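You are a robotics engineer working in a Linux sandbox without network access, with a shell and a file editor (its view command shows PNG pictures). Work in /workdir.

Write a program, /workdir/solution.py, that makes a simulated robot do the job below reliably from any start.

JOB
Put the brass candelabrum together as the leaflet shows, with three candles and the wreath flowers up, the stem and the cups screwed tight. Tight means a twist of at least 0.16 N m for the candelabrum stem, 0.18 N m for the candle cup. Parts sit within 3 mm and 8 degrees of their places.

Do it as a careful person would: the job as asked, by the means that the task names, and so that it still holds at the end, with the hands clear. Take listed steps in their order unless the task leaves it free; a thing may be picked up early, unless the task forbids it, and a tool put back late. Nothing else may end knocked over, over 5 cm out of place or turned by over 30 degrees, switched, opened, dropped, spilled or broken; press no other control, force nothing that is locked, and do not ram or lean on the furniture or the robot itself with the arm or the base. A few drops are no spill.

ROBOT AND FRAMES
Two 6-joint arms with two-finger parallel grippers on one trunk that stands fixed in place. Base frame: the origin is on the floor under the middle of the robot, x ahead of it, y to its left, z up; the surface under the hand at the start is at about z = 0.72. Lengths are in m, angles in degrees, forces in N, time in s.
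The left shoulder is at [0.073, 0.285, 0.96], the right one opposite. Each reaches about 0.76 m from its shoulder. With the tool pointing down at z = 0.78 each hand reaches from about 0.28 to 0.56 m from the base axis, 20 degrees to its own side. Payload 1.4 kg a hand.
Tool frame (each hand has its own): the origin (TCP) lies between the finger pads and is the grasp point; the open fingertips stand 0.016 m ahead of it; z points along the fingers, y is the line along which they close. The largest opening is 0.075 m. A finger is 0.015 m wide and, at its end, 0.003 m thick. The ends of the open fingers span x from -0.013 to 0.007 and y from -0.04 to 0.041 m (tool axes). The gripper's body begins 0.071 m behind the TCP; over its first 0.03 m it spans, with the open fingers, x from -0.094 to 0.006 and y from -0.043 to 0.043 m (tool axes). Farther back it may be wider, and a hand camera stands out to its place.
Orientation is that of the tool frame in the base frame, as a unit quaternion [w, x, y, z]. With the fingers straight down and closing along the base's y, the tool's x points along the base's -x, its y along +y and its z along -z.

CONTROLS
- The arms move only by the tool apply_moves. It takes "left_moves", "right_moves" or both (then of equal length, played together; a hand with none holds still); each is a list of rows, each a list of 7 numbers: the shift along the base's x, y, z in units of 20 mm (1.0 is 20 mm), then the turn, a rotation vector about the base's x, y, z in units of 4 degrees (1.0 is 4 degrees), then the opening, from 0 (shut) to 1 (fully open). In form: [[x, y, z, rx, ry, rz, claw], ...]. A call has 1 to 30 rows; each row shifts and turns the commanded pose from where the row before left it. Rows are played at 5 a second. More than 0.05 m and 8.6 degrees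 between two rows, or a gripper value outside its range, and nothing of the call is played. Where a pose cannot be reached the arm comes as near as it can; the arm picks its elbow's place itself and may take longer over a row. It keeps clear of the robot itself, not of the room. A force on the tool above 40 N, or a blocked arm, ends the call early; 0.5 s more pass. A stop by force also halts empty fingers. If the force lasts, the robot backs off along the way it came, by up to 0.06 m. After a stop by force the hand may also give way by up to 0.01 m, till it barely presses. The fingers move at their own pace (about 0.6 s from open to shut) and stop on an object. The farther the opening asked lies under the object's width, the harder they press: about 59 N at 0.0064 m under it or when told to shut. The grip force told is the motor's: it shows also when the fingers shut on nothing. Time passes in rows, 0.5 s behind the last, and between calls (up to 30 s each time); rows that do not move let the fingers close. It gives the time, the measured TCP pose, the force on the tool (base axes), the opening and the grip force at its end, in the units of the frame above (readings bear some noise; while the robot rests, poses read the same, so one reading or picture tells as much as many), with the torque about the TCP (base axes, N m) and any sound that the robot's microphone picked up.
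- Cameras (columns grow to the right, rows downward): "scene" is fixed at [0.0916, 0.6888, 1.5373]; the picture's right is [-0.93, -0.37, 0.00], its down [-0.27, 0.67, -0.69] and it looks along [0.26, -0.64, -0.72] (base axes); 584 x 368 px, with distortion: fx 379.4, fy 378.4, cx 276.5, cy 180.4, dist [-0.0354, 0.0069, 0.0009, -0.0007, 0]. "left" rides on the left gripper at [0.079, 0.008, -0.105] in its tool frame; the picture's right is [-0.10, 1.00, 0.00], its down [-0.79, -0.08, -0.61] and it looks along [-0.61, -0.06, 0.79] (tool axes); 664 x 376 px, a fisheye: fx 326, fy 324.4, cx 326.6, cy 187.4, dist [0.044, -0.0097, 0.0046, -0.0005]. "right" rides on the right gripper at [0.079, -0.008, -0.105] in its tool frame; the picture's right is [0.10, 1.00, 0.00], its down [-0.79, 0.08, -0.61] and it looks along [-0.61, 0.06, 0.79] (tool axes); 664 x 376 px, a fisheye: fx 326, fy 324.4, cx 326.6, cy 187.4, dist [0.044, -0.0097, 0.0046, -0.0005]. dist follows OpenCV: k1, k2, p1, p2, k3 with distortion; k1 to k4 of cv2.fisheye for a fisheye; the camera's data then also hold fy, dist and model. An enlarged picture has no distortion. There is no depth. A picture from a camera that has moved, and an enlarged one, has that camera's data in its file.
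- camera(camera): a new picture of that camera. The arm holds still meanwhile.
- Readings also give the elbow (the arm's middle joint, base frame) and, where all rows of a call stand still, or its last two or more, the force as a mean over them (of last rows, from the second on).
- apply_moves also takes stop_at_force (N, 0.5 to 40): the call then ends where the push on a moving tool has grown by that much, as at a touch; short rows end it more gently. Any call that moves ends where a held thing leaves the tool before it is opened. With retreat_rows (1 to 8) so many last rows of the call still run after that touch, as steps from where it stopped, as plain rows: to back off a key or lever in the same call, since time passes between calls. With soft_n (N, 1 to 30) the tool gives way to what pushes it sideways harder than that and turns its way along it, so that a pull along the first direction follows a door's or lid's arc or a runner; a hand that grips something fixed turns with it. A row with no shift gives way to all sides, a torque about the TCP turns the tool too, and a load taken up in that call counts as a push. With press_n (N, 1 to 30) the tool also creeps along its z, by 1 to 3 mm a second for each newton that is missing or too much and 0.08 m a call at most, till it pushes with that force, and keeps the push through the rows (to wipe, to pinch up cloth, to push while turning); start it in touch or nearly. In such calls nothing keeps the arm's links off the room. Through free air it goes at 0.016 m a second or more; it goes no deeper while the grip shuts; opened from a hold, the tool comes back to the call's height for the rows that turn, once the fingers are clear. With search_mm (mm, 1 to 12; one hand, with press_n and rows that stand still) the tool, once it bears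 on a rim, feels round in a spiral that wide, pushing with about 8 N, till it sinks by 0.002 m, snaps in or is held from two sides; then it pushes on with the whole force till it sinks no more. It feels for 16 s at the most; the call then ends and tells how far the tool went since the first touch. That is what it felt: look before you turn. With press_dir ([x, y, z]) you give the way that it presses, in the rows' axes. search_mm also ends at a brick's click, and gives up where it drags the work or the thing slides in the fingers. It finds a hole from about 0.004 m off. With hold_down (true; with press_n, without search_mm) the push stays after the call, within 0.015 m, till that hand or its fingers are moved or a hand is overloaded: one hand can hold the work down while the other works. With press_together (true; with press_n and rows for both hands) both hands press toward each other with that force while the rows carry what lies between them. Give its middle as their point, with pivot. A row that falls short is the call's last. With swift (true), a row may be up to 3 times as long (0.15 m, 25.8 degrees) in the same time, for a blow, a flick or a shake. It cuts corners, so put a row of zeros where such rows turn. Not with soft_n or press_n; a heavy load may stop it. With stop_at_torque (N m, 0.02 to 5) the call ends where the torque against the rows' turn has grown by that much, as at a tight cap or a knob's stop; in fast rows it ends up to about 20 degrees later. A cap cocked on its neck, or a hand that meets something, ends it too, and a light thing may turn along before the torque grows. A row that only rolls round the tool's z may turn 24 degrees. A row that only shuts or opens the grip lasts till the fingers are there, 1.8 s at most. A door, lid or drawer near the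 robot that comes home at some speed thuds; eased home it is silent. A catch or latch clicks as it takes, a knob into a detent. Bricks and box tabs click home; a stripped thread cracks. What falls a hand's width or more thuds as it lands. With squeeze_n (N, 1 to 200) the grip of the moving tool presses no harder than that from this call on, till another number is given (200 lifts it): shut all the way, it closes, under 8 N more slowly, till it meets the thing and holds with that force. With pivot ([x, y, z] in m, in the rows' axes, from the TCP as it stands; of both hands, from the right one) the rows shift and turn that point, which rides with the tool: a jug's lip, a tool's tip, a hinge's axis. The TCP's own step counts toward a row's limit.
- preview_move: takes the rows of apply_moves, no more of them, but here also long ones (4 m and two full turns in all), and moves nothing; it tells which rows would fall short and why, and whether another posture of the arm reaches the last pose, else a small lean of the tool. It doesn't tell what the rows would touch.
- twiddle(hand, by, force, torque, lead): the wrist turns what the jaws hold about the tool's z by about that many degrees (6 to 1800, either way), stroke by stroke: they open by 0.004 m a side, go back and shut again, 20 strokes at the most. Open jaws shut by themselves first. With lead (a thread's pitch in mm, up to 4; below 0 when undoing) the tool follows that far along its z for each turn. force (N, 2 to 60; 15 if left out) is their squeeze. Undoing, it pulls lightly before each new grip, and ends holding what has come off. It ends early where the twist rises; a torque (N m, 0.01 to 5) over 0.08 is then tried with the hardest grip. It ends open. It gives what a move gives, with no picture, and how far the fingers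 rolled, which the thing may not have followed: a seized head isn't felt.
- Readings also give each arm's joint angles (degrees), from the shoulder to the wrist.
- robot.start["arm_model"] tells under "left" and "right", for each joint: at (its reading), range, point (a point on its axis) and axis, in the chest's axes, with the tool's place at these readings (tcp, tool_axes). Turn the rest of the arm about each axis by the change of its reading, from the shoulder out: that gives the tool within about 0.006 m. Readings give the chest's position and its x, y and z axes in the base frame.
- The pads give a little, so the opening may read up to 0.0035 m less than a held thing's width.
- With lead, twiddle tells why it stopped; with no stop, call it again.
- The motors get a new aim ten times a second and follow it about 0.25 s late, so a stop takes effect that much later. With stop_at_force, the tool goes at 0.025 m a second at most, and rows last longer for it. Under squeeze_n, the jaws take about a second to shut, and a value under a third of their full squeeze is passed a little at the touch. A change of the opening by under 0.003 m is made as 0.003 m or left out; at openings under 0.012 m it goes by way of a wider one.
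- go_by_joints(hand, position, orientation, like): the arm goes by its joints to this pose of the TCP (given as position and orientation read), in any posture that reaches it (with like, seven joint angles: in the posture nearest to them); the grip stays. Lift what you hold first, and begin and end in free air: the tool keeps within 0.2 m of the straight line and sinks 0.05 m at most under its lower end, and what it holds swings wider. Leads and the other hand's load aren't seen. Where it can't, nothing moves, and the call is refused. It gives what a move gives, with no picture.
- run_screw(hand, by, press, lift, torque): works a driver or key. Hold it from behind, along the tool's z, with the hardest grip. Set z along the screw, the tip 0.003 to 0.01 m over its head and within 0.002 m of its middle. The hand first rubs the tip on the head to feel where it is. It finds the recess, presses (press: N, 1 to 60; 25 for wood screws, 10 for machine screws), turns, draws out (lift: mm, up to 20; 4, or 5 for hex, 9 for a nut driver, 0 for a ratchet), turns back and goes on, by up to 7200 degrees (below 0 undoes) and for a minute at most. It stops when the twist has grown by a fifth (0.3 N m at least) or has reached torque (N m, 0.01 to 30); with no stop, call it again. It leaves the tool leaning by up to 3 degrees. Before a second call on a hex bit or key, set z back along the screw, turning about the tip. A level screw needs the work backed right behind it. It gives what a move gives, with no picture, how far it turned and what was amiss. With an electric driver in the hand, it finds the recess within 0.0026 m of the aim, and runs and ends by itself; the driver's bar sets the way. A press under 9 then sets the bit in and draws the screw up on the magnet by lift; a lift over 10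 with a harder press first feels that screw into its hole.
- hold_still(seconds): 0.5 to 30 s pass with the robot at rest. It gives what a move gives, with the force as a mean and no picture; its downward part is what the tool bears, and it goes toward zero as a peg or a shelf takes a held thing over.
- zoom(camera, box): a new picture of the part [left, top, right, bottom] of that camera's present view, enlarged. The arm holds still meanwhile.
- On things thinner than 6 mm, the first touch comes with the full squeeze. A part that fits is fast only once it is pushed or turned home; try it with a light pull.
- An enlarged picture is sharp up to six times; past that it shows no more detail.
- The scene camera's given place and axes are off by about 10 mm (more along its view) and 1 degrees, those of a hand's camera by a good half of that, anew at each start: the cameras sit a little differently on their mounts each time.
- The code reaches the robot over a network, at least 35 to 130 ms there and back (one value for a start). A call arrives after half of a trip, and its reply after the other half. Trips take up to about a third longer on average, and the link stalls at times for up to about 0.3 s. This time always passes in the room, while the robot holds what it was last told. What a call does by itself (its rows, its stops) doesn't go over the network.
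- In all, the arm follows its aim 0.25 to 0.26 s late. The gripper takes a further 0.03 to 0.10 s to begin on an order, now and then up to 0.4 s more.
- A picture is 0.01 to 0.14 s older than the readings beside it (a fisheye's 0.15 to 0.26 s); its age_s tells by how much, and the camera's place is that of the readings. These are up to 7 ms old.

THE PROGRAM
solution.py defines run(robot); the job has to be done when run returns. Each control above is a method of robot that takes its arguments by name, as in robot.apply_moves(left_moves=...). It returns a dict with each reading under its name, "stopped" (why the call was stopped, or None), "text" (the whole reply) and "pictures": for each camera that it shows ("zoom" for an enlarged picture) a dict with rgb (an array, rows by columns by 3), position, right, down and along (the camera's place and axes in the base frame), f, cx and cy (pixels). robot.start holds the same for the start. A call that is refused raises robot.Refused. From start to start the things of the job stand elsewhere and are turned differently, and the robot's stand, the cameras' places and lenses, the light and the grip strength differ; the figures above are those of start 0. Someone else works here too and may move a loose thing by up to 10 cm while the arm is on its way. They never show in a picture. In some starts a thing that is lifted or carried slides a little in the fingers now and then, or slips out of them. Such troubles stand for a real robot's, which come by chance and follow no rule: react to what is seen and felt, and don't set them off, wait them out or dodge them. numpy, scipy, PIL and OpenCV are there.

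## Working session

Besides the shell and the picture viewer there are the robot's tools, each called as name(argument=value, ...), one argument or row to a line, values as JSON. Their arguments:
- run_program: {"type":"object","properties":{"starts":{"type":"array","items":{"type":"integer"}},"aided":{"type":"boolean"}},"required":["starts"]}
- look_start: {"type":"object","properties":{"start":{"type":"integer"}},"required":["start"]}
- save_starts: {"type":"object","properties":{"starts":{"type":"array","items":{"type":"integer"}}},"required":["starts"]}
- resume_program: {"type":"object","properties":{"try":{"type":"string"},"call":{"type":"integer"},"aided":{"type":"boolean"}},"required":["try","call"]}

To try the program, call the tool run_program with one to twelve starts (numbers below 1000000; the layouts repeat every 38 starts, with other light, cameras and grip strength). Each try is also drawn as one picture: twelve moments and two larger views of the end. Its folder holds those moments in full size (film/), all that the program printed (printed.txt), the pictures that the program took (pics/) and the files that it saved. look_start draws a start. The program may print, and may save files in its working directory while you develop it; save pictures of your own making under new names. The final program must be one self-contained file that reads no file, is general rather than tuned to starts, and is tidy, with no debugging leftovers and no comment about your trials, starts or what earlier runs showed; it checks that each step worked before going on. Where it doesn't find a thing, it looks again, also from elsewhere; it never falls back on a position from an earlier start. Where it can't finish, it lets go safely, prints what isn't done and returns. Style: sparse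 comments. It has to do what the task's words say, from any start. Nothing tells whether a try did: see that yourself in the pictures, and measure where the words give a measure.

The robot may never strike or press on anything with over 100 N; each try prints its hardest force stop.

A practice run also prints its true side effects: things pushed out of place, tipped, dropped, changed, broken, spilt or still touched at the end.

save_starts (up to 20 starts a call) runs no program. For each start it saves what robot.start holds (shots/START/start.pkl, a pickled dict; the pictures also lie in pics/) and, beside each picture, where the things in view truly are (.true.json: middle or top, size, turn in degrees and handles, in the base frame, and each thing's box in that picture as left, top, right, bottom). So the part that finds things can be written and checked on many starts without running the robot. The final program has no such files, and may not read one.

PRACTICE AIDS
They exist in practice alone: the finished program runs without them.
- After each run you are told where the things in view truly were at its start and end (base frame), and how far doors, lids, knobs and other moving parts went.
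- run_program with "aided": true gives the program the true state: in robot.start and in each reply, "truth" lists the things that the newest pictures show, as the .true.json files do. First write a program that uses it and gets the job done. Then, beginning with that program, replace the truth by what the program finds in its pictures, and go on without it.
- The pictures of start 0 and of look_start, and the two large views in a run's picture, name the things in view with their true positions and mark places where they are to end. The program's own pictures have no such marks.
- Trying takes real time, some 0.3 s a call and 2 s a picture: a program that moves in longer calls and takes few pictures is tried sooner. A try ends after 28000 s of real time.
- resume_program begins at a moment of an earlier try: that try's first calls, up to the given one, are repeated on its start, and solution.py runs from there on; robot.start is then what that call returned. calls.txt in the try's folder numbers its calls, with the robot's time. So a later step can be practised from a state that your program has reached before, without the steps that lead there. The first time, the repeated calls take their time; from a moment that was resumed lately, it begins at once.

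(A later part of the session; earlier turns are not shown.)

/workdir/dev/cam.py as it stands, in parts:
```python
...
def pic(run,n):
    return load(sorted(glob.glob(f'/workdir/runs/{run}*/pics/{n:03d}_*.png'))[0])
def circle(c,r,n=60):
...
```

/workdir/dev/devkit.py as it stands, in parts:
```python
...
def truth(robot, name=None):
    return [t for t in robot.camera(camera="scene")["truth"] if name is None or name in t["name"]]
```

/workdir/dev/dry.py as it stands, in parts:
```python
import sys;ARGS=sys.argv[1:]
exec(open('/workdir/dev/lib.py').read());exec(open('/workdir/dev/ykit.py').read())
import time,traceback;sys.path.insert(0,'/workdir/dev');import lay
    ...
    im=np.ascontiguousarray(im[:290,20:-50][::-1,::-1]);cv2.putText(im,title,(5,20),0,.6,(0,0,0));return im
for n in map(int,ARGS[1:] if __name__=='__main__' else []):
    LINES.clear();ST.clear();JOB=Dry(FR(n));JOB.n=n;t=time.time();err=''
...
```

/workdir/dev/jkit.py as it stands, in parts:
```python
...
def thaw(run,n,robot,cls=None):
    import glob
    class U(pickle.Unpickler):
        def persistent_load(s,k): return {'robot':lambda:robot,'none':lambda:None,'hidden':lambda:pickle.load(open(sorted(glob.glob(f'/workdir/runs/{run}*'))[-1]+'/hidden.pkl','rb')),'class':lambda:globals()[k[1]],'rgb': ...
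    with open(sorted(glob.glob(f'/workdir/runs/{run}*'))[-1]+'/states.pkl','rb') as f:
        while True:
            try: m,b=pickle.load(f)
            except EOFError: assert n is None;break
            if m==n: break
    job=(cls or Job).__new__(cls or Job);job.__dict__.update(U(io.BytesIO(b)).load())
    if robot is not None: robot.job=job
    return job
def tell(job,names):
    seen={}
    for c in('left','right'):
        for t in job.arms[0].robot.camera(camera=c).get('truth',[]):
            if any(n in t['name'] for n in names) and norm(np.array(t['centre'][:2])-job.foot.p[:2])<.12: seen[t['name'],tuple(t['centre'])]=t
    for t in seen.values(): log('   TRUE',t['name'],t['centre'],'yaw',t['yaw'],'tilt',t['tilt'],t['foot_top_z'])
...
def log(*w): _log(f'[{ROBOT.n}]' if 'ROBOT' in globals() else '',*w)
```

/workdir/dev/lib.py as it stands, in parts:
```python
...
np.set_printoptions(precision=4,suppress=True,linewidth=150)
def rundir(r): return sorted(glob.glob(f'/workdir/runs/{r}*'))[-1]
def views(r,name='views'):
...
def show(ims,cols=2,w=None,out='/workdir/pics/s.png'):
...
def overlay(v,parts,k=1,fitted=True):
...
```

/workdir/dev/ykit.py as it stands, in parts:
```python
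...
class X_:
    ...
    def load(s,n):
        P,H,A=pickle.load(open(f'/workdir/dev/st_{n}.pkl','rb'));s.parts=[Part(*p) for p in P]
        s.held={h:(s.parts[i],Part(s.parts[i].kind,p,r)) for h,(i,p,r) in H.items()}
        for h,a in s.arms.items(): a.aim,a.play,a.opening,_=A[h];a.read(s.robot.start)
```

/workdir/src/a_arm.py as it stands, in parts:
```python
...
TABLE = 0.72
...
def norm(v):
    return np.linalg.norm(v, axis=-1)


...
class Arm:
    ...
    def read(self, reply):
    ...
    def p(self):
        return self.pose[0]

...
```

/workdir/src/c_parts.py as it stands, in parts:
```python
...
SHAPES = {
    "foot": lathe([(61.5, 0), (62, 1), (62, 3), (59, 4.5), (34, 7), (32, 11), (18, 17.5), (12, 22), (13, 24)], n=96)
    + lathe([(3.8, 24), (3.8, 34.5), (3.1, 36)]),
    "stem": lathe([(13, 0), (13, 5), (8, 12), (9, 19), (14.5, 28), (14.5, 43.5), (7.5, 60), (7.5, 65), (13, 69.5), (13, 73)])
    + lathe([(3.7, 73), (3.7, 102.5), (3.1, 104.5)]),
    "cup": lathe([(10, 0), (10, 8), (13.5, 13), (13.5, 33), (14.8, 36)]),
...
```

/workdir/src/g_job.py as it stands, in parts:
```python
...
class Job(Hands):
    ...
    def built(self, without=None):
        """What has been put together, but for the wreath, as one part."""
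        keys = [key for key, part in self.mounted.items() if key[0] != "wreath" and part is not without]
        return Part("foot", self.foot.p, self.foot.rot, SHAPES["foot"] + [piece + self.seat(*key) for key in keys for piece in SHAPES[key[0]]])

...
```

run_program(
  starts=[0,1,2,3,4,5,6,7,8,9,10,11],
  aided=true,
)

```text
start 0: the program ran to its end; ended at 1015 s after 522 calls; force stops 0; side effects: none; picture: runs/050_start0/film.png
truly, at the start (base frame, m): candelabrum foot middle [0.481, -0.039, 0.738], turned -4.0 degrees; box wreath middle [0.356, 0.254, 0.73], turned 133.0 degrees; cross arm middle [0.349, 0.418, 0.771], turned 6.0 degrees; drip pan middle [0.22, -0.347, 0.726], turned 90.0 degrees; table candle middle [0.492, -0.188, 0.783], turned -81.0 degrees; drip pan middle [0.31, -0.095, 0.726], turned 75.0 degrees; table candle middle [0.504, -0.262, 0.783], turned -81.0 degrees; drip pan middle [0.299, -0.368, 0.731], turned 112.0 degrees; table candle middle [0.516, -0.336, 0.783], turned -81.0 degrees; candelabrum stem middle [0.338, 0.089, 0.734], turned -93.0 degrees; candle cup middle [0.392, -0.195, 0.734], turned 175.0 degrees; candle cup middle [0.341, -0.012, 0.734], turned 172.0 degrees; candle cup middle [0.239, -0.2, 0.734], turned -104.0 degrees; drip pan board middle [0.31, -0.245, 0.731], turned -90.0 degrees; candle block middle [0.504, -0.262, 0.733], turned -81.0 degrees; rattle leaflet middle [0.671, -0.21, 0.853], turned 90.0 degrees
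truly, at the end (base frame, m): candelabrum foot middle [0.421, -0.057, 0.738], turned -4.0 degrees; box wreath middle [0.416, -0.057, 0.736], turned 137.0 degrees; cross arm middle [0.506, -0.028, 0.73], turned -54.0 degrees; drip pan middle [0.22, -0.347, 0.726], turned 90.0 degrees; table candle middle [0.492, -0.188, 0.783], turned -81.0 degrees; drip pan middle [0.399, -0.376, 0.726], turned 84.0 degrees; table candle middle [0.504, -0.262, 0.783], turned -81.0 degrees; drip pan middle [0.299, -0.368, 0.731], turned 112.0 degrees; table candle middle [0.516, -0.336, 0.783], turned -81.0 degrees; candelabrum stem middle [0.421, -0.057, 0.796], turned 131.0 degrees; candle cup middle [0.253, -0.033, 0.735], turned -168.0 degrees; candle cup middle [0.263, 0.155, 0.735], turned -112.0 degrees; candle cup middle [0.239, -0.2, 0.734], turned -104.0 degrees; branch stand middle [0.347, 0.417, 0.759], turned -84.0 degrees; grooved post middle [0.32, 0.57, 0.784], turned 0.0 degrees; fork middle [0.145, -0.601, 0.766], turned 0.0 degrees
LEFT [('cross', 0), ('pan', 1), ('pan', -1), ('pan', 0), ('cup', 0), ('cup', 1), ('cup', -1), ('candle', 1), ('candle', -1), ('candle', 0)]

start 1: the program ran to its end; ended at 654 s after 339 calls; force stops 0; side effects: none; picture: runs/050_start1/film.png
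truly, at the start (base frame, m): candelabrum foot middle [0.232, 0.021, 0.738], turned 5.0 degrees; box wreath middle [0.407, 0.115, 0.73], turned -168.0 degrees; cross arm middle [0.447, 0.319, 0.771], turned -17.0 degrees; drip pan middle [0.406, -0.298, 0.726], turned -157.0 degrees; table candle middle [0.498, -0.189, 0.783], turned -82.0 degrees; drip pan middle [0.236, -0.103, 0.726], turned 114.0 degrees; table candle middle [0.508, -0.263, 0.783], turned -82.0 degrees; drip pan middle [0.241, -0.301, 0.726], turned -116.0 degrees; table candle middle [0.519, -0.337, 0.783], turned -82.0 degrees; candelabrum stem middle [0.278, 0.26, 0.734], turned 150.0 degrees; candle cup middle [0.226, -0.218, 0.734], turned -113.0 degrees; candle cup middle [0.232, -0.409, 0.734], turned 61.0 degrees; candle cup middle [0.456, -0.412, 0.734], turned -166.0 degrees; drip pan board middle [0.31, -0.295, 0.731], turned -90.0 degrees; candle block middle [0.508, -0.263, 0.733], turned -82.0 degrees; rattle leaflet middle [0.671, -0.26, 0.853], turned 90.0 degrees
truly, at the end (base frame, m): candelabrum foot middle [0.231, 0.02, 0.738], turned 5.0 degrees; box wreath middle [0.407, 0.115, 0.73], turned -168.0 degrees; cross arm middle [0.447, 0.319, 0.771], turned -17.0 degrees; drip pan middle [0.406, -0.298, 0.726], turned -157.0 degrees; table candle middle [0.498, -0.189, 0.783], turned -82.0 degrees; drip pan middle [0.236, -0.103, 0.726], turned 114.0 degrees; table candle middle [0.508, -0.263, 0.783], turned -82.0 degrees; drip pan middle [0.241, -0.301, 0.726], turned -116.0 degrees; table candle middle [0.519, -0.337, 0.783], turned -82.0 degrees; candelabrum stem middle [0.278, 0.26, 0.734], turned 150.0 degrees; candle cup middle [0.226, -0.218, 0.734], turned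 -113.0 degrees; candle cup middle [0.232, -0.409, 0.734], turned 61.0 degrees; candle cup middle [0.456, -0.412, 0.734], turned -166.0 degrees; grooved post middle [0.32, 0.52, 0.784], turned 0.0 degrees; grooved post middle [0.32, 0.58, 0.784], turned 90.0 degrees; drip pan board middle [0.31, -0.295, 0.731], turned -90.0 degrees
LEFT [('foot', 0), ('stem', 0), ('wreath', 0), ('cross', 0), ('pan', 1), ('pan', -1), ('pan', 0), ('cup', 0), ('cup', 1), ('cup', -1), ('candle', 1), ('candle', -1), ('candle', 0)]

start 2: the program ran to its end; ended at 2121 s after 1145 calls; force stops 0; side effects: candle cup1 is still touched; picture: runs/050_start2/film.png
truly, at the start (base frame, m): candelabrum foot middle [0.332, -0.065, 0.738], turned 34.0 degrees; box wreath middle [0.286, 0.179, 0.73], turned 93.0 degrees; cross arm middle [0.398, 0.378, 0.771], turned 0.0 degrees; drip pan middle [0.483, -0.061, 0.726], turned 171.0 degrees; table candle middle [0.475, -0.253, 0.783], turned -88.0 degrees; drip pan middle [0.21, -0.381, 0.726], turned 106.0 degrees; table candle middle [0.477, -0.328, 0.783], turned -88.0 degrees; drip pan middle [0.301, -0.34, 0.734], turned -81.0 degrees; table candle middle [0.479, -0.403, 0.783], turned -88.0 degrees; candelabrum stem middle [0.426, 0.233, 0.734], turned 156.0 degrees; candle cup middle [0.363, -0.449, 0.734], turned -59.0 degrees; candle cup middle [0.377, -0.268, 0.734], turned 133.0 degrees; candle cup middle [0.485, -0.171, 0.734], turned -96.0 degrees; drip pan board middle [0.31, -0.295, 0.731], turned -90.0 degrees; candle block middle [0.477, -0.328, 0.733], turned -88.0 degrees; branch stand middle [0.398, 0.378, 0.759], turned -90.0 degrees
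truly, at the end (base frame, m): candelabrum foot middle [0.332, -0.066, 0.738], turned 34.0 degrees; box wreath middle [0.333, -0.065, 0.736], turned 113.0 degrees; cross arm middle [0.332, -0.066, 0.806], turned -90.0 degrees; drip pan middle [0.331, -0.066, 0.843], turned -31.0 degrees; table candle middle [0.475, -0.253, 0.783], turned -88.0 degrees; drip pan middle [0.331, 0.021, 0.819], turned -111.0 degrees; table candle middle [0.477, -0.328, 0.783], turned -88.0 degrees; drip pan middle [0.331, -0.154, 0.819], turned -11.0 degrees; table candle middle [0.479, -0.403, 0.783], turned -88.0 degrees; candelabrum stem middle [0.332, -0.066, 0.796], turned 39.0 degrees; candle cup middle [0.332, -0.066, 0.858], turned -55.0 degrees; candle cup middle [0.263, 0.39, 0.995], turned 78.0 degrees; candle cup middle [0.332, -0.154, 0.834], turned -119.0 degrees; grooved post middle [0.32, 0.52, 0.784], turned 0.0 degrees; grooved post middle [0.32, 0.58, 0.784], turned 90.0 degrees; drip pan board middle [0.309, -0.295, 0.731], turned -89.0 degrees
LEFT [('cup', -1), ('candle', 1), ('candle', -1), ('candle', 0)]

start 3: the program ran to its end; ended at 1326 s after 702 calls; force stops 0; side effects: none; picture: runs/050_start3/film.png
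truly, at the start (base frame, m): candelabrum foot middle [0.461, -0.03, 0.738], turned 102.0 degrees; box wreath middle [0.381, 0.2, 0.73], turned 115.0 degrees; cross arm middle [0.406, 0.358, 0.771], turned 1.0 degrees; drip pan middle [0.275, -0.039, 0.726], turned -60.0 degrees; table candle middle [0.535, -0.236, 0.783], turned -88.0 degrees; drip pan middle [0.404, -0.334, 0.726], turned 104.0 degrees; table candle middle [0.537, -0.311, 0.783], turned -88.0 degrees; drip pan middle [0.567, -0.471, 0.726], turned 43.0 degrees; table candle middle [0.539, -0.386, 0.783], turned -88.0 degrees; candelabrum stem middle [0.581, 0.016, 0.734], turned -74.0 degrees; candle cup middle [0.42, -0.152, 0.734], turned -18.0 degrees; candle cup middle [0.428, -0.467, 0.734], turned -113.0 degrees; candle cup middle [0.306, -0.152, 0.734], turned -158.0 degrees; drip pan board middle [0.359, -0.303, 0.731], turned -124.0 degrees; candle block middle [0.537, -0.311, 0.733], turned -88.0 degrees; branch stand middle [0.406, 0.358, 0.759], turned -89.0 degrees
truly, at the end (base frame, m): candelabrum foot middle [0.385, 0.014, 0.738], turned 72.0 degrees; box wreath middle [0.384, 0.016, 0.736], turned 113.0 degrees; cross arm middle [0.385, 0.014, 0.806], turned -126.0 degrees; drip pan middle [0.315, -0.079, 0.729], turned -26.0 degrees; table candle middle [0.535, -0.236, 0.783], turned -88.0 degrees; drip pan middle [0.362, -0.067, 0.726], turned 100.0 degrees; table candle middle [0.537, -0.311, 0.783], turned -88.0 degrees; drip pan middle [0.255, -0.142, 0.726], turned 159.0 degrees; table candle middle [0.539, -0.386, 0.783], turned -88.0 degrees; candelabrum stem middle [0.385, 0.014, 0.796], turned -68.0 degrees; candle cup middle [0.42, -0.152, 0.734], turned -18.0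 degrees; candle cup middle [0.428, -0.467, 0.734], turned -113.0 degrees; candle cup middle [0.26, -0.193, 0.735], turned 102.0 degrees; grooved post middle [0.37, 0.52, 0.784], turned 0.0 degrees; branch stand middle [0.404, 0.358, 0.759], turned -89.0 degrees; grooved post middle [0.37, 0.58, 0.784], turned 90.0 degrees
LEFT [('pan', 1), ('pan', -1), ('pan', 0), ('cup', 0), ('cup', 1), ('cup', -1), ('candle', 1), ('candle', -1), ('candle', 0)]

start 4: the program ran to its end; ended at 1687 s after 924 calls; force stops 0; side effects: none; picture: runs/050_start4/film.png
truly, at the start (base frame, m): candelabrum foot middle [0.446, 0.209, 0.738], turned -5.0 degrees; box wreath middle [0.27, 0.301, 0.73], turned -139.0 degrees; cross arm middle [0.363, 0.497, 0.771], turned -8.0 degrees; drip pan middle [0.278, -0.124, 0.731], turned 62.0 degrees; table candle middle [0.473, -0.021, 0.783], turned -92.0 degrees; drip pan middle [0.404, -0.362, 0.726], turned 140.0 degrees; table candle middle [0.47, -0.096, 0.783], turned -92.0 degrees; drip pan middle [0.29, -0.349, 0.726], turned 112.0 degrees; table candle middle [0.468, -0.171, 0.783], turned -92.0 degrees; candelabrum stem middle [0.303, 0.134, 0.734], turned -140.0 degrees; candle cup middle [0.389, -0.242, 0.734], turned -175.0 degrees; candle cup middle [0.251, 0.022, 0.734], turned 42.0 degrees; candle cup middle [0.24, -0.28, 0.734], turned 166.0 degrees; drip pan board middle [0.31, -0.195, 0.731], turned -90.0 degrees; candle block middle [0.47, -0.096, 0.733], turned -92.0 degrees; candelabrum leaflet middle [0.659, 0.312, 0.853], turned -89.0 degrees
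truly, at the end (base frame, m): candelabrum foot middle [0.349, 0.004, 0.738], turned -62.0 degrees; box wreath middle [0.349, 0.006, 0.736], turned -133.0 degrees; cross arm middle [0.349, 0.004, 0.806], turned -85.0 degrees; drip pan middle [0.341, 0.091, 0.819], turned -58.0 degrees; table candle middle [0.473, -0.021, 0.783], turned -92.0 degrees; drip pan middle [0.362, -0.089, 0.726], turned 6.0 degrees; table candle middle [0.47, -0.096, 0.783], turned -92.0 degrees; drip pan middle [0.356, -0.084, 0.819], turned -147.0 degrees; table candle middle [0.468, -0.171, 0.783], turned -92.0 degrees; candelabrum stem middle [0.349, 0.004, 0.796], turned 118.0 degrees; candle cup middle [0.389, -0.242, 0.734], turned -175.0 degrees; candle cup middle [0.376, 0.245, 0.735], turned 89.0 degrees; candle cup middle [0.24, -0.28, 0.734], turned 166.0 degrees; fork middle [0.146, -0.551, 0.766], turned 0.0 degrees; branch stand middle [0.36, 0.497, 0.759], turned -98.0 degrees; grooved post middle [0.32, 0.62, 0.784], turned 0.0 degrees
LEFT [('pan', 0), ('cup', 0), ('cup', 1), ('cup', -1), ('candle', 1), ('candle', -1), ('candle', 0)]

start 5: the program ran to its end; ended at 2763 s after 1400 calls; force stops 0; side effects: none; picture: runs/050_start5/film.png
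truly, at the start (base frame, m): candelabrum foot middle [0.482, -0.05, 0.738], turned 172.0 degrees; box wreath middle [0.327, 0.111, 0.73], turned -93.0 degrees; cross arm middle [0.439, 0.273, 0.771], turned -38.0 degrees; drip pan middle [0.292, -0.453, 0.726], turned -4.0 degrees; table candle middle [0.489, -0.231, 0.783], turned -90.0 degrees; drip pan middle [0.379, -0.291, 0.726], turned 104.0 degrees; table candle middle [0.489, -0.306, 0.783], turned -90.0 degrees; drip pan middle [0.295, -0.134, 0.726], turned -88.0 degrees; table candle middle [0.489, -0.381, 0.783], turned -90.0 degrees; candelabrum stem middle [0.483, 0.11, 0.734], turned -2.0 degrees; candle cup middle [0.536, -0.46, 0.734], turned -110.0 degrees; candle cup middle [0.303, -0.053, 0.734], turned 118.0 degrees; candle cup middle [0.42, -0.433, 0.734], turned -13.0 degrees; drip pan board middle [0.31, -0.295, 0.731], turned -90.0 degrees; candle block middle [0.489, -0.306, 0.733], turned -90.0 degrees; branch stand middle [0.439, 0.273, 0.759], turned -128.0 degrees
truly, at the end (base frame, m): candelabrum foot middle [0.384, -0.021, 0.738], turned -159.0 degrees; box wreath middle [0.385, -0.021, 0.736], turned -52.0 degrees; cross arm middle [0.384, -0.02, 0.806], turned -62.0 degrees; drip pan middle [0.384, -0.021, 0.843], turned 32.0 degrees; table candle middle [0.489, -0.231, 0.783], turned -90.0 degrees; drip pan middle [0.343, 0.057, 0.819], turned 164.0 degrees; table candle middle [0.489, -0.306, 0.783], turned -90.0 degrees; drip pan middle [0.425, -0.098, 0.819], turned 119.0 degrees; table candle middle [0.489, -0.381, 0.783], turned -90.0 degrees; candelabrum stem middle [0.384, -0.021, 0.796], turned -68.0 degrees; candle cup middle [0.232, 0.053, 0.735], turned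 -176.0 degrees; candle cup middle [0.384, -0.021, 0.858], turned 95.0 degrees; grooved post middle [0.32, 0.52, 0.784], turned 0.0 degrees; grooved post middle [0.32, 0.58, 0.784], turned 90.0 degrees; drip pan board middle [0.31, -0.295, 0.731], turned -90.0 degrees; side pane middle [0.422, 0.538, 0.775], turned -90.0 degrees
LEFT [('cup', -1), ('candle', 1), ('candle', -1), ('candle', 0)]

start 6: the program ran to its end; ended at 2218 s after 1141 calls; force stops 0; side effects: none; picture: runs/050_start6/film.png
truly, at the start (base frame, m): candelabrum foot middle [0.472, 0.049, 0.738], turned 177.0 degrees; box wreath middle [0.449, 0.269, 0.73], turned 89.0 degrees; cross arm middle [0.432, 0.526, 0.771], turned 11.0 degrees; drip pan middle [0.372, -0.178, 0.734], turned -14.0 degrees; table candle middle [0.462, -0.127, 0.783], turned -76.0 degrees; drip pan middle [0.349, 0.027, 0.726], turned 165.0 degrees; table candle middle [0.48, -0.2, 0.783], turned -76.0 degrees; drip pan middle [0.354, -0.286, 0.726], turned 47.0 degrees; table candle middle [0.498, -0.273, 0.783], turned -76.0 degrees; candelabrum stem middle [0.49, 0.414, 0.734], turned -25.0 degrees; candle cup middle [0.366, 0.157, 0.734], turned -65.0 degrees; candle cup middle [0.272, -0.273, 0.734], turned -110.0 degrees; candle cup middle [0.532, -0.051, 0.734], turned 14.0 degrees; drip pan board middle [0.348, -0.144, 0.731], turned -89.0 degrees; candle block middle [0.48, -0.2, 0.733], turned -76.0 degrees; candelabrum leaflet middle [0.7, 0.35, 0.853], turned -79.0 degrees
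truly, at the end (base frame, m): candelabrum foot middle [0.445, 0.017, 0.738], turned 176.0 degrees; box wreath middle [0.446, 0.018, 0.736], turned 99.0 degrees; cross arm middle [0.445, 0.017, 0.806], turned -114.0 degrees; drip pan middle [0.48, 0.099, 0.822], turned 13.0 degrees; table candle middle [0.463, -0.127, 0.783], turned -77.0 degrees; drip pan middle [0.41, -0.063, 0.819], turned -83.0 degrees; table candle middle [0.48, -0.2, 0.783], turned -76.0 degrees; drip pan middle [0.445, 0.017, 0.843], turned 62.0 degrees; table candle middle [0.498, -0.273, 0.783], turned -76.0 degrees; candelabrum stem middle [0.445, 0.017, 0.796], turned 148.0 degrees; candle cup middle [0.48, 0.117, 0.833], turned 70.0 degrees; candle cup middle [0.445, 0.017, 0.858], turned -159.0 degrees; candle cup middle [0.41, -0.064, 0.834], turned 106.0 degrees; fork middle [0.196, -0.501, 0.766], turned 0.0 degrees; branch stand middle [0.432, 0.524, 0.759], turned -79.0 degrees; soup plate middle [0.238, -0.698, 0.784], turned -109.0 degrees
LEFT [('cup', -1), ('candle', 1), ('candle', -1), ('candle', 0)]

start 7: the program ran to its end; ended at 1394 s after 767 calls; force stops 0; side effects: none; picture: runs/050_start7/film.png
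truly, at the start (base frame, m): candelabrum foot middle [0.561, 0.128, 0.738], turned 176.0 degrees; box wreath middle [0.369, 0.155, 0.73], turned 96.0 degrees; cross arm middle [0.466, 0.492, 0.771], turned -19.0 degrees; drip pan middle [0.343, -0.201, 0.726], turned -75.0 degrees; table candle middle [0.585, -0.14, 0.783], turned -90.0 degrees; drip pan middle [0.373, 0.028, 0.726], turned -54.0 degrees; table candle middle [0.585, -0.215, 0.783], turned -90.0 degrees; drip pan middle [0.517, -0.142, 0.726], turned 3.0 degrees; table candle middle [0.585, -0.29, 0.783], turned -90.0 degrees; candelabrum stem middle [0.548, 0.296, 0.734], turned 155.0 degrees; candle cup middle [0.606, -0.371, 0.734], turned -110.0 degrees; candle cup middle [0.529, -0.227, 0.734], turned 103.0 degrees; candle cup middle [0.34, -0.325, 0.734], turned 114.0 degrees; fork middle [0.246, -0.551, 0.766], turned 0.0 degrees; soup plate middle [0.288, -0.748, 0.784], turned -109.0 degrees; glass charger plate middle [0.29, -0.75, 0.77], turned -50.0 degrees
truly, at the end (base frame, m): candelabrum foot middle [0.46, -0.006, 0.738], turned 145.0 degrees; box wreath middle [0.46, -0.002, 0.736], turned 103.0 degrees; cross arm middle [0.46, -0.007, 0.806], turned -91.0 degrees; drip pan middle [0.459, -0.094, 0.819], turned -145.0 degrees; table candle middle [0.585, -0.14, 0.783], turned -90.0 degrees; drip pan middle [0.462, 0.082, 0.819], turned -66.0 degrees; table candle middle [0.585, -0.215, 0.783], turned -89.0 degrees; drip pan middle [0.515, -0.071, 0.726], turned -108.0 degrees; table candle middle [0.585, -0.29, 0.783], turned -90.0 degrees; candelabrum stem middle [0.46, -0.006, 0.796], turned 67.0 degrees; candle cup middle [0.606, -0.371, 0.734], turned -110.0 degrees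; candle cup middle [0.509, -0.324, 0.735], turned 117.0 degrees; candle cup middle [0.34, -0.325, 0.734], turned 114.0 degrees; fork middle [0.246, -0.551, 0.766], turned 0.0 degrees; branch stand middle [0.462, 0.49, 0.759], turned -109.0 degrees; grooved post middle [0.42, 0.62, 0.784], turned 0.0 degrees
LEFT [('pan', 0), ('cup', 0), ('cup', 1), ('cup', -1), ('candle', 1), ('candle', -1), ('candle', 0)]

start 8: the program ran to its end; ended at 1588 s after 792 calls; force stops 0; side effects: none; picture: runs/050_start8/film.png
truly, at the start (base frame, m): candelabrum foot middle [0.33, -0.024, 0.738], turned -77.0 degrees; box wreath middle [0.344, 0.234, 0.73], turned 128.0 degrees; cross arm middle [0.462, 0.414, 0.771], turned 10.0 degrees; drip pan middle [0.284, -0.148, 0.726], turned 169.0 degrees; table candle middle [0.495, -0.18, 0.783], turned -87.0 degrees; drip pan middle [0.411, -0.271, 0.728], turned 8.0 degrees; table candle middle [0.499, -0.255, 0.783], turned -87.0 degrees; drip pan middle [0.456, -0.413, 0.726], turned -121.0 degrees; table candle middle [0.503, -0.33, 0.783], turned -87.0 degrees; candelabrum stem middle [0.504, 0.297, 0.734], turned -44.0 degrees; candle cup middle [0.445, 0.06, 0.734], turned -81.0 degrees; candle cup middle [0.511, -0.075, 0.734], turned -119.0 degrees; candle cup middle [0.448, -0.009, 0.734], turned -172.0 degrees; drip pan board middle [0.365, -0.261, 0.731], turned -91.0 degrees; candle block middle [0.499, -0.255, 0.733], turned -87.0 degrees; branch stand middle [0.462, 0.414, 0.759], turned -80.0 degrees
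truly, at the end (base frame, m): 
LEFT [('pan', 0), ('cup', 0), ('cup', 1), ('cup', -1), ('candle', 1), ('candle', -1), ('candle', 0)]

start 9: the program ran to its end; ended at 2398 s after 1215 calls; force stops 0; side effects: none; picture: runs/050_start9/film.png
truly, at the start (base frame, m): candelabrum foot middle [0.424, -0.037, 0.738], turned -155.0 degrees; box wreath middle [0.259, 0.118, 0.73], turned 83.0 degrees; cross arm middle [0.452, 0.234, 0.771], turned -39.0 degrees; drip pan middle [0.379, -0.198, 0.726], turned 30.0 degrees; table candle middle [0.502, -0.194, 0.783], turned -104.0 degrees; drip pan middle [0.252, -0.453, 0.726], turned 108.0 degrees; table candle middle [0.485, -0.267, 0.783], turned -104.0 degrees; drip pan middle [0.231, -0.135, 0.726], turned -86.0 degrees; table candle middle [0.467, -0.34, 0.783], turned -104.0 degrees; candelabrum stem middle [0.244, -0.03, 0.734], turned 105.0 degrees; candle cup middle [0.439, -0.415, 0.734], turned -118.0 degrees; candle cup middle [0.295, -0.135, 0.734], turned 70.0 degrees; candle cup middle [0.227, -0.347, 0.734], turned 80.0 degrees; drip pan board middle [0.325, -0.309, 0.731], turned -91.0 degrees; candle block middle [0.485, -0.267, 0.733], turned -104.0 degrees; branch stand middle [0.452, 0.234, 0.759], turned -129.0 degrees
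truly, at the end (base frame, m): candelabrum foot middle [0.361, -0.016, 0.738], turned 22.0 degrees; box wreath middle [0.36, -0.014, 0.736], turned 35.0 degrees; cross arm middle [0.361, -0.016, 0.806], turned -73.0 degrees; drip pan middle [0.361, -0.017, 0.843], turned -8.0 degrees; table candle middle [0.335, 0.068, 0.887], turned -53.0 degrees; drip pan middle [0.334, 0.068, 0.819], turned 94.0 degrees; table candle middle [0.387, -0.1, 0.887], turned -74.0 degrees; drip pan middle [0.387, -0.1, 0.819], turned -30.0 degrees; table candle middle [0.361, -0.016, 0.911], turned -64.0 degrees; candelabrum stem middle [0.361, -0.016, 0.796], turned 38.0 degrees; candle cup middle [0.387, -0.1, 0.834], turned 160.0 degrees; candle cup middle [0.361, -0.016, 0.858], turned 138.0 degrees; candle cup middle [0.334, 0.068, 0.834], turned -116.0 degrees; grooved post middle [0.32, 0.52, 0.784], turned 0.0 degrees; grooved post middle [0.32, 0.58, 0.784], turned 90.0 degrees; drip pan board middle [0.325, -0.309, 0.731], turned -91.0 degrees
LEFT []

start 10: the program ran to its end; ended at 899 s after 446 calls; force stops 0; side effects: none; picture: runs/050_start10/film.png
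truly, at the start (base frame, m): candelabrum foot middle [0.497, 0.104, 0.738], turned 2.0 degrees; box wreath middle [0.421, 0.286, 0.73], turned 126.0 degrees; cross arm middle [0.543, 0.47, 0.771], turned 32.0 degrees; drip pan middle [0.445, -0.104, 0.731], turned 133.0 degrees; table candle middle [0.546, -0.05, 0.783], turned -68.0 degrees; drip pan middle [0.371, 0.059, 0.726], turned 18.0 degrees; table candle middle [0.574, -0.12, 0.783], turned -68.0 degrees; drip pan middle [0.446, -0.339, 0.726], turned 116.0 degrees; table candle middle [0.602, -0.189, 0.783], turned -68.0 degrees; candelabrum stem middle [0.573, 0.308, 0.734], turned 93.0 degrees; candle cup middle [0.642, 0.067, 0.734], turned 92.0 degrees; candle cup middle [0.475, -0.2, 0.734], turned -100.0 degrees; candle cup middle [0.338, -0.28, 0.734], turned 58.0 degrees; fork middle [0.246, -0.551, 0.766], turned 0.0 degrees; soup plate middle [0.288, -0.748, 0.784], turned -109.0 degrees; glass charger plate middle [0.29, -0.75, 0.77], turned -50.0 degrees
truly, at the end (base frame, m): candelabrum foot middle [0.348, 0.156, 0.738], turned 63.0 degrees; box wreath middle [0.35, 0.156, 0.736], turned 111.0 degrees; cross arm middle [0.349, 0.155, 0.806], turned -47.0 degrees; drip pan middle [0.445, -0.104, 0.731], turned 133.0 degrees; table candle middle [0.546, -0.05, 0.783], turned -68.0 degrees; drip pan middle [0.451, 0.129, 0.726], turned 39.0 degrees; table candle middle [0.574, -0.12, 0.783], turned -68.0 degrees; drip pan middle [0.446, -0.339, 0.726], turned 116.0 degrees; table candle middle [0.602, -0.189, 0.783], turned -68.0 degrees; candelabrum stem middle [0.348, 0.156, 0.796], turned 113.0 degrees; candle cup middle [0.642, 0.067, 0.734], turned 92.0 degrees; candle cup middle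 [0.475, -0.2, 0.734], turned -100.0 degrees; candle cup middle [0.338, -0.28, 0.734], turned 58.0 degrees; fork middle [0.246, -0.551, 0.766], turned 0.0 degrees; grooved post middle [0.42, 0.62, 0.784], turned 0.0 degrees; drip pan board middle [0.41, -0.195, 0.731], turned -90.0 degrees
LEFT [('pan', 1), ('pan', -1), ('pan', 0), ('cup', 0), ('cup', 1), ('cup', -1), ('candle', 1), ('candle', -1), ('candle', 0)]

start 11: the program ran to its end; ended at 1245 s after 700 calls; force stops 0; side effects: candle pan1 on the floor; picture: runs/050_start11/film.png
truly, at the start (base frame, m): candelabrum foot middle [0.495, 0.08, 0.738], turned 15.0 degrees; box wreath middle [0.501, 0.314, 0.73], turned 69.0 degrees; cross arm middle [0.362, 0.486, 0.771], turned -14.0 degrees; drip pan middle [0.267, 0.027, 0.726], turned 92.0 degrees; table candle middle [0.556, -0.092, 0.783], turned -103.0 degrees; drip pan middle [0.346, 0.098, 0.726], turned -98.0 degrees; table candle middle [0.539, -0.165, 0.783], turned -103.0 degrees; drip pan middle [0.432, -0.342, 0.726], turned 2.0 degrees; table candle middle [0.522, -0.239, 0.783], turned -103.0 degrees; candelabrum stem middle [0.292, 0.284, 0.734], turned 52.0 degrees; candle cup middle [0.433, -0.152, 0.734], turned -22.0 degrees; candle cup middle [0.287, -0.199, 0.734], turned -121.0 degrees; candle cup middle [0.35, -0.352, 0.734], turned -174.0 degrees; drip pan board middle [0.36, -0.195, 0.731], turned -90.0 degrees; candle block middle [0.539, -0.165, 0.733], turned -103.0 degrees; rattle leaflet middle [0.721, -0.16, 0.853], turned 90.0 degrees
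truly, at the end (base frame, m): candelabrum foot middle [0.374, -0.003, 0.738], turned -15.0 degrees; box wreath middle [0.375, -0.003, 0.736], turned 5.0 degrees; cross arm middle [0.374, -0.004, 0.806], turned -58.0 degrees; drip pan middle [0.319, 0.126, 0.726], turned 50.0 degrees; table candle middle [0.556, -0.092, 0.783], turned -103.0 degrees; table candle middle [0.539, -0.165, 0.783], turned -103.0 degrees; drip pan middle [0.431, -0.345, 0.726], turned 9.0 degrees; table candle middle [0.522, -0.239, 0.783], turned -103.0 degrees; candelabrum stem middle [0.374, -0.003, 0.796], turned 136.0 degrees; candle cup middle [0.433, -0.152, 0.734], turned -22.0 degrees; candle cup middle [0.287, -0.199, 0.734], turned -121.0 degrees; candle cup middle [0.35, -0.352, 0.734], turned -174.0 degrees; fork middle [0.196, -0.551, 0.766], turned 0.0 degrees; branch stand middle [0.36, 0.485, 0.759], turned -104.0 degrees; drip pan board middle [0.36, -0.195, 0.731], turned -90.0 degrees; grooved post middle [0.37, 0.68, 0.784], turned 90.0 degrees
LEFT [('pan', 1), ('pan', -1), ('pan', 0), ('cup', 0), ('cup', 1), ('cup', -1), ('candle', 1), ('candle', -1), ('candle', 0)]
```

```bash
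cd /workdir
cat > dev/sum.py <<'E'
import sys,glob,re
for d in sorted(glob.glob(f'/workdir/runs/{sys.argv[1]}*'),key=lambda d:int(d.split('start')[1])):
    L=open(d+'/log.txt').read().splitlines();out=[]
    for l in L:
        m=re.match(r"\[(\d+)\] (== done|!! setback) \('(\w+)', (-?\d)\)(.*)",l)
        if m: out.append(f"{m[3]}{m[4] if m[3] in('pan','cup','candle') else ''}@{m[1]}" if m[2][0]=='=' else f"\n      !![{m[1]}] {m[3]}{m[4]}:{m[5][:70]}")
        elif 'Error' in l or 'File "' in l: out.append('\n'+l)
    print(d.split('/')[-1],' '.join(out),'|',L[-1].split('rows')[-1])
E
python3 dev/sum.py 050; du -sh runs
```

```text
050_start0 foot@76 stem@180 wreath@216 
      !![288] cross0: the cross is not to be seen in its place 
      !![344] cross0: no loose cross is to be seen 
      !![402] cross0: no loose cross is to be seen 
      !![462] cross0: no loose cross is to be seen 
      !![522] cross0: no loose cross is to be seen |  3432 compute 211
050_start1 
      !![66] foot0: the fingers missed the foot 
      !![135] foot0: the fingers missed the foot 
      !![200] foot0: the fingers missed the foot 
      !![267] foot0: the fingers missed the foot 
      !![336] foot0: the fingers missed the foot |  2211 compute 205
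050_start2 foot@60 stem@160 wreath@187 cross@245 
      !![281] pan1: the pan is not to be seen in its place pan1@371 pan-1@434 pan0@461 cup0@539 cup1@629 
      !![647] cup-1: the cup is not where it was 
      !![802] cup-1: the cup does not go on 
      !![915] cup-1: the cup does not go on 
      !![1028] cup-1: the cup does not go on 
      !![1142] cup-1: the cup does not go on |  7053 compute 215
050_start3 foot@74 stem@172 wreath@198 cross@236 
      !![254] pan1: the right hand cannot reach [ 0.423 -0.058  0.848] 
      !![305] pan1: the candelabrum is not where it was 
      !![465] pan1: the candelabrum is not where it was 
      !![535] pan1: the pan is not to be seen in its place 
      !![701] pan1: the pan could not be picked up |  4238 compute 224
050_start4 foot@76 stem@205 wreath@232 
      !![335] cross0: the cross does not go on cross@549 pan1@573 
      !![603] pan-1: the pan is not to be seen in its place pan-1@687 
      !![687] pan0: neither hand can bring a pan to its place 
      !![748] pan0: neither hand can bring a pan to its place 
      !![806] pan0: neither hand can bring a pan to its place 
      !![864] pan0: neither hand can bring a pan to its place 
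      !![924] pan0: neither hand can bring a pan to its place |  5635 compute 224
050_start5 foot@75 stem@182 
      !![185] wreath0: the wreath is not where it was wreath@267 cross@290 
      !![331] pan1: the left hand cannot reach [0.337 0.069 0.843] 
      !![413] pan1: the pan is not to be seen in its place 
      !![510] pan1: the pan is not to be seen in its place pan1@591 
      !![641] pan-1: the right hand cannot reach [ 0.417 -0.088  0.851] pan-1@688 pan0@711 
      !![802] cup0: the cup does not go on 
      !![839] cup0: the candelabrum is not where it was cup0@935 cup1@1013 
      !![1121] cup-1: the cup does not go on 
      !![1236] cup-1: the cup does not go on 
      !![1273] cup-1: the candelabrum is not where it was 
      !![1310] cup-1: the candelabrum is not where it was 
      !![1391] cup-1: the candelabrum is not where it was |  9149 compute 274
050_start6 foot@75 stem@168 wreath@206 cross@231 
      !![250] pan1: the right hand cannot reach [ 0.433 -0.058  0.849] 
      !![312] pan1: the pan slipped out pan1@397 
      !![402] pan-1: the pan is not where it was pan-1@485 pan0@508 
      !![600] cup0: the cup does not go on cup0@803 cup1@869 
      !![905] cup-1: the cup is not on its stud 
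      !![965] cup-1: no loose cup is to be seen 
      !![1023] cup-1: no loose cup is to be seen 
      !![1083] cup-1: neither hand can bring a cup to its place 
      !![1141] cup-1: neither hand can bring a cup to its place |  7188 compute 255
050_start7 foot@75 stem@240 wreath@278 cross@301 pan1@324 
      !![351] pan-1: the pan is not where it was 
      !![436] pan-1: the right hand cannot reach [ 0.44  -0.074  0.846] 
      !![478] pan-1: the right hand cannot reach [ 0.456 -0.081  0.844] pan-1@526 
      !![526] pan0: neither hand can bring a pan to its place 
      !![587] pan0: neither hand can bring a pan to its place 
      !![647] pan0: neither hand can bring a pan to its place 
      !![707] pan0: neither hand can bring a pan to its place 
      !![767] pan0: neither hand can bring a pan to its place |  4654 compute 201
050_start8 foot@60 stem@140 wreath@164 cross@196 
      !![205] pan1: the pan slipped out 
      !![289] pan1: the pan is not to be seen in its place 
      !![385] pan1: the pan slipped out 
      !![468] pan1: the candelabrum is not where it was pan1@515 pan-1@584 
      !![594] pan0: the right arm finds no clear way 
      !![595] pan0: the right arm finds no clear way 
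      !![661] pan0: the pan is not where it was 
      !![724] pan0: the pan is not where it was 
      !![790] pan0: the right arm finds no clear way |  5211 compute 261
050_start9 
      !![67] foot0: the fingers missed the foot foot@146 
      !![254] stem0: the stem does not go on stem@342 wreath@363 cross@398 pan1@494 
      !![498] pan-1: the pan is not where it was 
      !![601] pan-1: the pan is not to be seen in its place pan-1@712 pan0@737 
      !![750] cup0: the candelabrum is not where it was cup0@845 
      !![937] cup1: the cup does not go on cup1@1022 cup-1@1143 candle1@1165 candle-1@1189 candle0@1212 |  7970 compute 239
050_start10 foot@75 stem@161 wreath@190 cross@213 
      !![251] pan1: the pan slipped out 
      !![326] pan1: the candelabrum is not where it was 
      !![363] pan1: the candelabrum is not where it was 
      !![400] pan1: the candelabrum is not where it was 
      !![437] pan1: the candelabrum is not where it was |  3129 compute 140
050_start11 foot@75 
      !![108] stem0: the stem slipped out stem@237 wreath@296 cross@328 
      !![381] pan1: the left hand cannot reach [0.319 0.069 0.851] 
      !![452] pan1: the candelabrum is not where it was 
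      !![515] pan1: the fingers missed the pan 
      !![627] pan1: the pan slipped out 
      !![697] pan1: the pan slipped out |  4121 compute 209
3.9G	runs
```

```bash
cd /workdir && cat > dev/lg.py <<'E'
import sys,glob,re
d=sorted(glob.glob(f'/workdir/runs/{sys.argv[1]}'))[-1];a,b=int(sys.argv[2]),int(sys.argv[3]);skip=('guess','check ','scene','  gap')+tuple(sys.argv[4:])
print('--',d.split('/')[-1])
for l in open(d+'/log.txt'):
    m=re.match(r'\[(\d+)\]',l)
    if m and a<=int(m[1])<=b and not any(k in l for k in skip):
        l=re.sub(r'-?\d+\.\d{3,}',lambda x:('%.1f' if abs(float(x[0]))>=1.2 else '%.3f')%float(x[0]),l.rstrip());print(re.sub(r' +',' ',l).replace('[ ','[').replace(' ]',']')[:170])
E
python3 dev/lg.py 050_start3 236 256; python3 dev/lg.py 050_start8 196 206; python3 dev/lg.py 050_start10 213 252;python3 dev/lg.py 050_start2 245 282
```

```text
-- 050_start3
[236] measure cross 0.63 0.71 [-0.1 -0.7 -0.2] [0.5 0.1 -0.] base [-0.8 0.3 1.1] [-0.1 -0. 0.]
[236] sits cross [0.357 0.759 0.053] 0.7
[236] == done ('cross', 0)
[236] plan pan 1 [np.float64(0.7), np.float64(0.41), np.float64(0.55)] right [0.423 -0.056 0.814] [0. 0. 1.]
[240] refine pan 0.57 [2.2 -0.426 0.289]
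[241] pick pan right [0.450 0.556 0.108] tilt 0.0 [0. 0. 0.015]
[246] watch left [0.91 -0.16 -0.39] 2.37
[249] measure pan 0.84 0.86 [-4. 0.7 1.7] [-0.4 1.9 -0.] base [0.5 1. 0.7] [-0. 0.4 0.3]
[251] peck [-0.2 -0.2] [-0.4 -0.8 -7.5] [-1.3 -0.1 1.7]
[254] measure pan 0.78 0.9 [2.1 0. -1.7] [0.2 -10.7 0.1] base [0.3 -0.3 -0.2] [0.2 0.3 -1.9]
[254] down [-0.2 0.1 -5.8] [3.6 3.1 5.2] 0.012
[254] !! setback ('pan', 1) the right hand cannot reach [0.423 -0.058 0.848]
-- 050_start8
[196] measure cross 0.66 0.68 [0.5 0.2 0.7] [-0. -0.1 0.] base [0.1 0.8 2.8] [-0.1 0.2 -0.]
[196] sits cross [0.861 0.561 -0.880] 0.2
[196] == done ('cross', 0)
[196] plan pan 1 [np.float64(0.35), np.float64(0.61), np.float64(0.63)] right [0.335 -0.106 0.816] [0. 0. 1.]
[200] refine pan 1.0 [-0.415 1.7 0.288]
[201] pick pan right [-2.4 0.201 -0.004] tilt 0.0 [-0. -0. 0.016]
[205] !! setback ('pan', 1) the pan slipped out
-- 050_start10
[213] measure cross 0.67 0.67 [0.8 -0.1 -0.5] [0.2 0.7 -0.1] base [-0.6 1.1 1.8] [-0.1 0.4 -0.]
[213] sits cross [0.097 0.157 -0.049] 1.0
[213] == done ('cross', 0)
[213] plan pan 1 [np.float64(0.76), np.float64(0.37), np.float64(0.61)] left [0.414 0.086 0.815] [0. 0. 1.]
[217] refine pan 1.0 [-0.099 -1.5 0.553]
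[218] pick pan left [0.723 1.3 -1.4] tilt 0.0 [-0. -0. 0.015]
[223] watch right [0.21 0.96 -0.17] 3.31
[226] measure pan 0.82 0.73 [-2.4 0.4 0.3] [1.4 -0. 0.] base [3.3 1.7 0.6] [0.3 0.1 1.]
[228] peck [-0.2 -0.2] [0.8 -1. -4.6] [-1.7 0.5 2.6]
[231] measure pan 0.78 0.55 [-0. -0. -0.1] [-0.7 2.3 0.1] base [-0.3 -4.3 -0.6] [0.5 0.6 -3.1]
[231] down [3.8 6.9 -2.8] [-1.1 -0.1 4.7] 0.012
[234] peck [-0.2 0.2] [1.7 0.2 -2.5] [-1.8 2.6 4.]
[237] peck [-0.2 0.2] [0.3 0.7 -2.9] [-0.2 1.8 3.2]
[240] peck [-0.6 -0.2] [1.1 -0.1 -3.4] [3.1 -1. 4.5]
[243] measure pan 0.37 0.66 [-1.3 -2.4 -9.9] [-4.9 17. 0.4] base [-1.7 2.5 2.7] [0.8 0.4 3.9]
[243] down [-5.3 -6.1 -11.6] [2.8 -2.6 1.7] 0.012
[246] peck [-0.6 -0.2] [-2.1 -0.6 -6.] [0.6 -1.6 0.2]
[249] measure pan 0.39 0.57 [6.1 0.2 1.7] [-6.5 42.1 -1.1] base [0.9 3.2 -0.3] [2.5 0.4 2.8]
[249] down [-13.9 1.7 -9.] [3.5 -3.7 1.6] 0.012
[251] !! setback ('pan', 1) the pan slipped out
-- 050_start2
[245] measure cross 0.6 0.66 [-0.3 1. -0.1] [-0.4 0.4 0.] base [1.1 -0.2 1.6] [-0.1 0.2 0.]
[245] sits cross [0.023 0.425 -0.481] 0.5
[245] == done ('cross', 0)
[245] plan pan 1 [np.float64(0.64), np.float64(3.97), np.float64(0.71)] left [0.327 -0.157 0.815] [0. 0. 1.]
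[249] refine pan 0.74 [-0.099 0.377 -0.034]
[250] pick pan left [-0.821 1.013 0.771] tilt 20.0 [0.004 -0. 0.017]
[256] watch right [0.2 0.96 -0.21] 2.29
[259] measure pan 0.84 0.67 [-1.3 -0.3 2.] [1.1 -0.8 -0.4] base [2.2 2.1 -2.3] [-0. 0.2 0.3]
[261] peck [-0.2 -0.2] [1.1 -0.2 -5.6] [2.7 -4.9 1.2]
[264] measure pan 0.76 0.82 [2.2 0.5 -4.1] [-1.5 2.4 0.6] base [-3.7 -0.2 -2.6] [1.7 0.2 -0.5]
[264] down [4.3 6.3 0.2] [-1.7 4.8 4.5] 0.012
[267] peck [-0.6 0.2] [-0.9 1.7 -7.4] [1.3 0.5 2.]
[270] measure pan 0.82 0.55 [-1.5 -0.1 3.1] [-0.1 2.7 0.] base [2.8 -4.2 -0.6] [0.1 0.1 0.7]
[270] down [-3.5 1.4 -16.8] [2.8 -6.5 2.5] 0.012
[273] peck [-0.6 -0.2] [-1.3 -1.3 -6.5] [0.8 -2.2 3.3]
[276] measure pan 0.76 0.72 [1.6 0. -2.2] [-1.1 14.3 0.4] base [0. 0.9 -0.] [0. 0.2 0.3]
[276] down [-2.4 -1. -7.1] [-1.1 3.3 4.7] 0.012
[281] measure pan 0.17 0.8 [9.1 -11.4 -11.9] [11.1 14.3 -9.4] base [-7.2 1. -3.6] [-0.6 0.5 -1.8]
[281] !! setback ('pan', 1) the pan is not to be seen in its place
```

```bash
cd /workdir && cat > dev/pv.py <<'E'
exec(open('/workdir/dev/lib.py').read())
import io
exec(open('/workdir/dev/jkit.py').read().split('def tell')[0])
def truths(r):
    out={}
    with open(rundir(r)+'/truth.pkl','rb') as f:
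        while True:
            try: n,t=pickle.load(f);out[n]=t
            except EOFError: return out
def rd(r): return f'/workdir/runs/{r}'
rundir=lambda r:glob.glob(f'/workdir/runs/{r}')[0] if 'start' in r else sorted(glob.glob(f'/workdir/runs/{r}*'))[-1]
def states(r,ns):
    out={}
    class U(pickle.Unpickler):
        def persistent_load(s,k): return {'robot':lambda:None,'none':lambda:None,'hidden':lambda:pickle.load(open(rundir(r)+'/hidden.pkl','rb')),'class':lambda:globals()[k[1]],'rgb':lambda:np.zeros(k[1],np.uint8),'shape':lambda:SHAPES[k[1]]}[k[0]]()
    with open(rundir(r)+'/states.pkl','rb') as f:
        while True:
            try: m,b=pickle.load(f)
            except EOFError: return out
            if ns is None or m in ns:
                job=Job.__new__(Job);job.__dict__.update(U(io.BytesIO(b)).load());out[m]=job
def label(im,t): im=np.ascontiguousarray(im);cv2.putText(im,t,(5,28),0,im.shape[1]/700,(255,0,0),2);return im
def pic(r,n):
    f=glob.glob(rundir(r)+f'/pics/{n:03d}_*.png');return cv2.imread(f[0])[...,::-1] if f else None
if __name__=='__main__':
    ims=[]
    for a in sys.argv[2:]:
        r,ns=a.split(':');ns=[int(n) for n in ns.split(',')];V=views(r);S=states(r,ns)
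        for n in ns:
            for v in [v for v in V if v.call==n]:
                j=S[n];parts=[j.built()]+[p for p in j.parts if p.kind==v.tag and norm((p.p-j.foot.p)[:2])<.13 and p.p[2]>TABLE+.003 and p not in j.mounted.values()]
                ims.append(label(overlay(v,parts) if sys.argv[1][-1]=='o' else v.rgb,f'{r[-2:]}:{n} {v.hand}'))
    c=int(sys.argv[1].rstrip('o'));show(ims,c,min(664,1800//c))
E
ls runs/050_start3/pics | head -70 | tail -6; python3 dev/pv.py 4o 050_start3:249,254 050_start10:226,231,243,249 050_start2:259,264,270,276
```

```text
092_zoom.json
092_zoom.png
096_zoom.json
096_zoom.png
112_zoom.json
112_zoom.png
```

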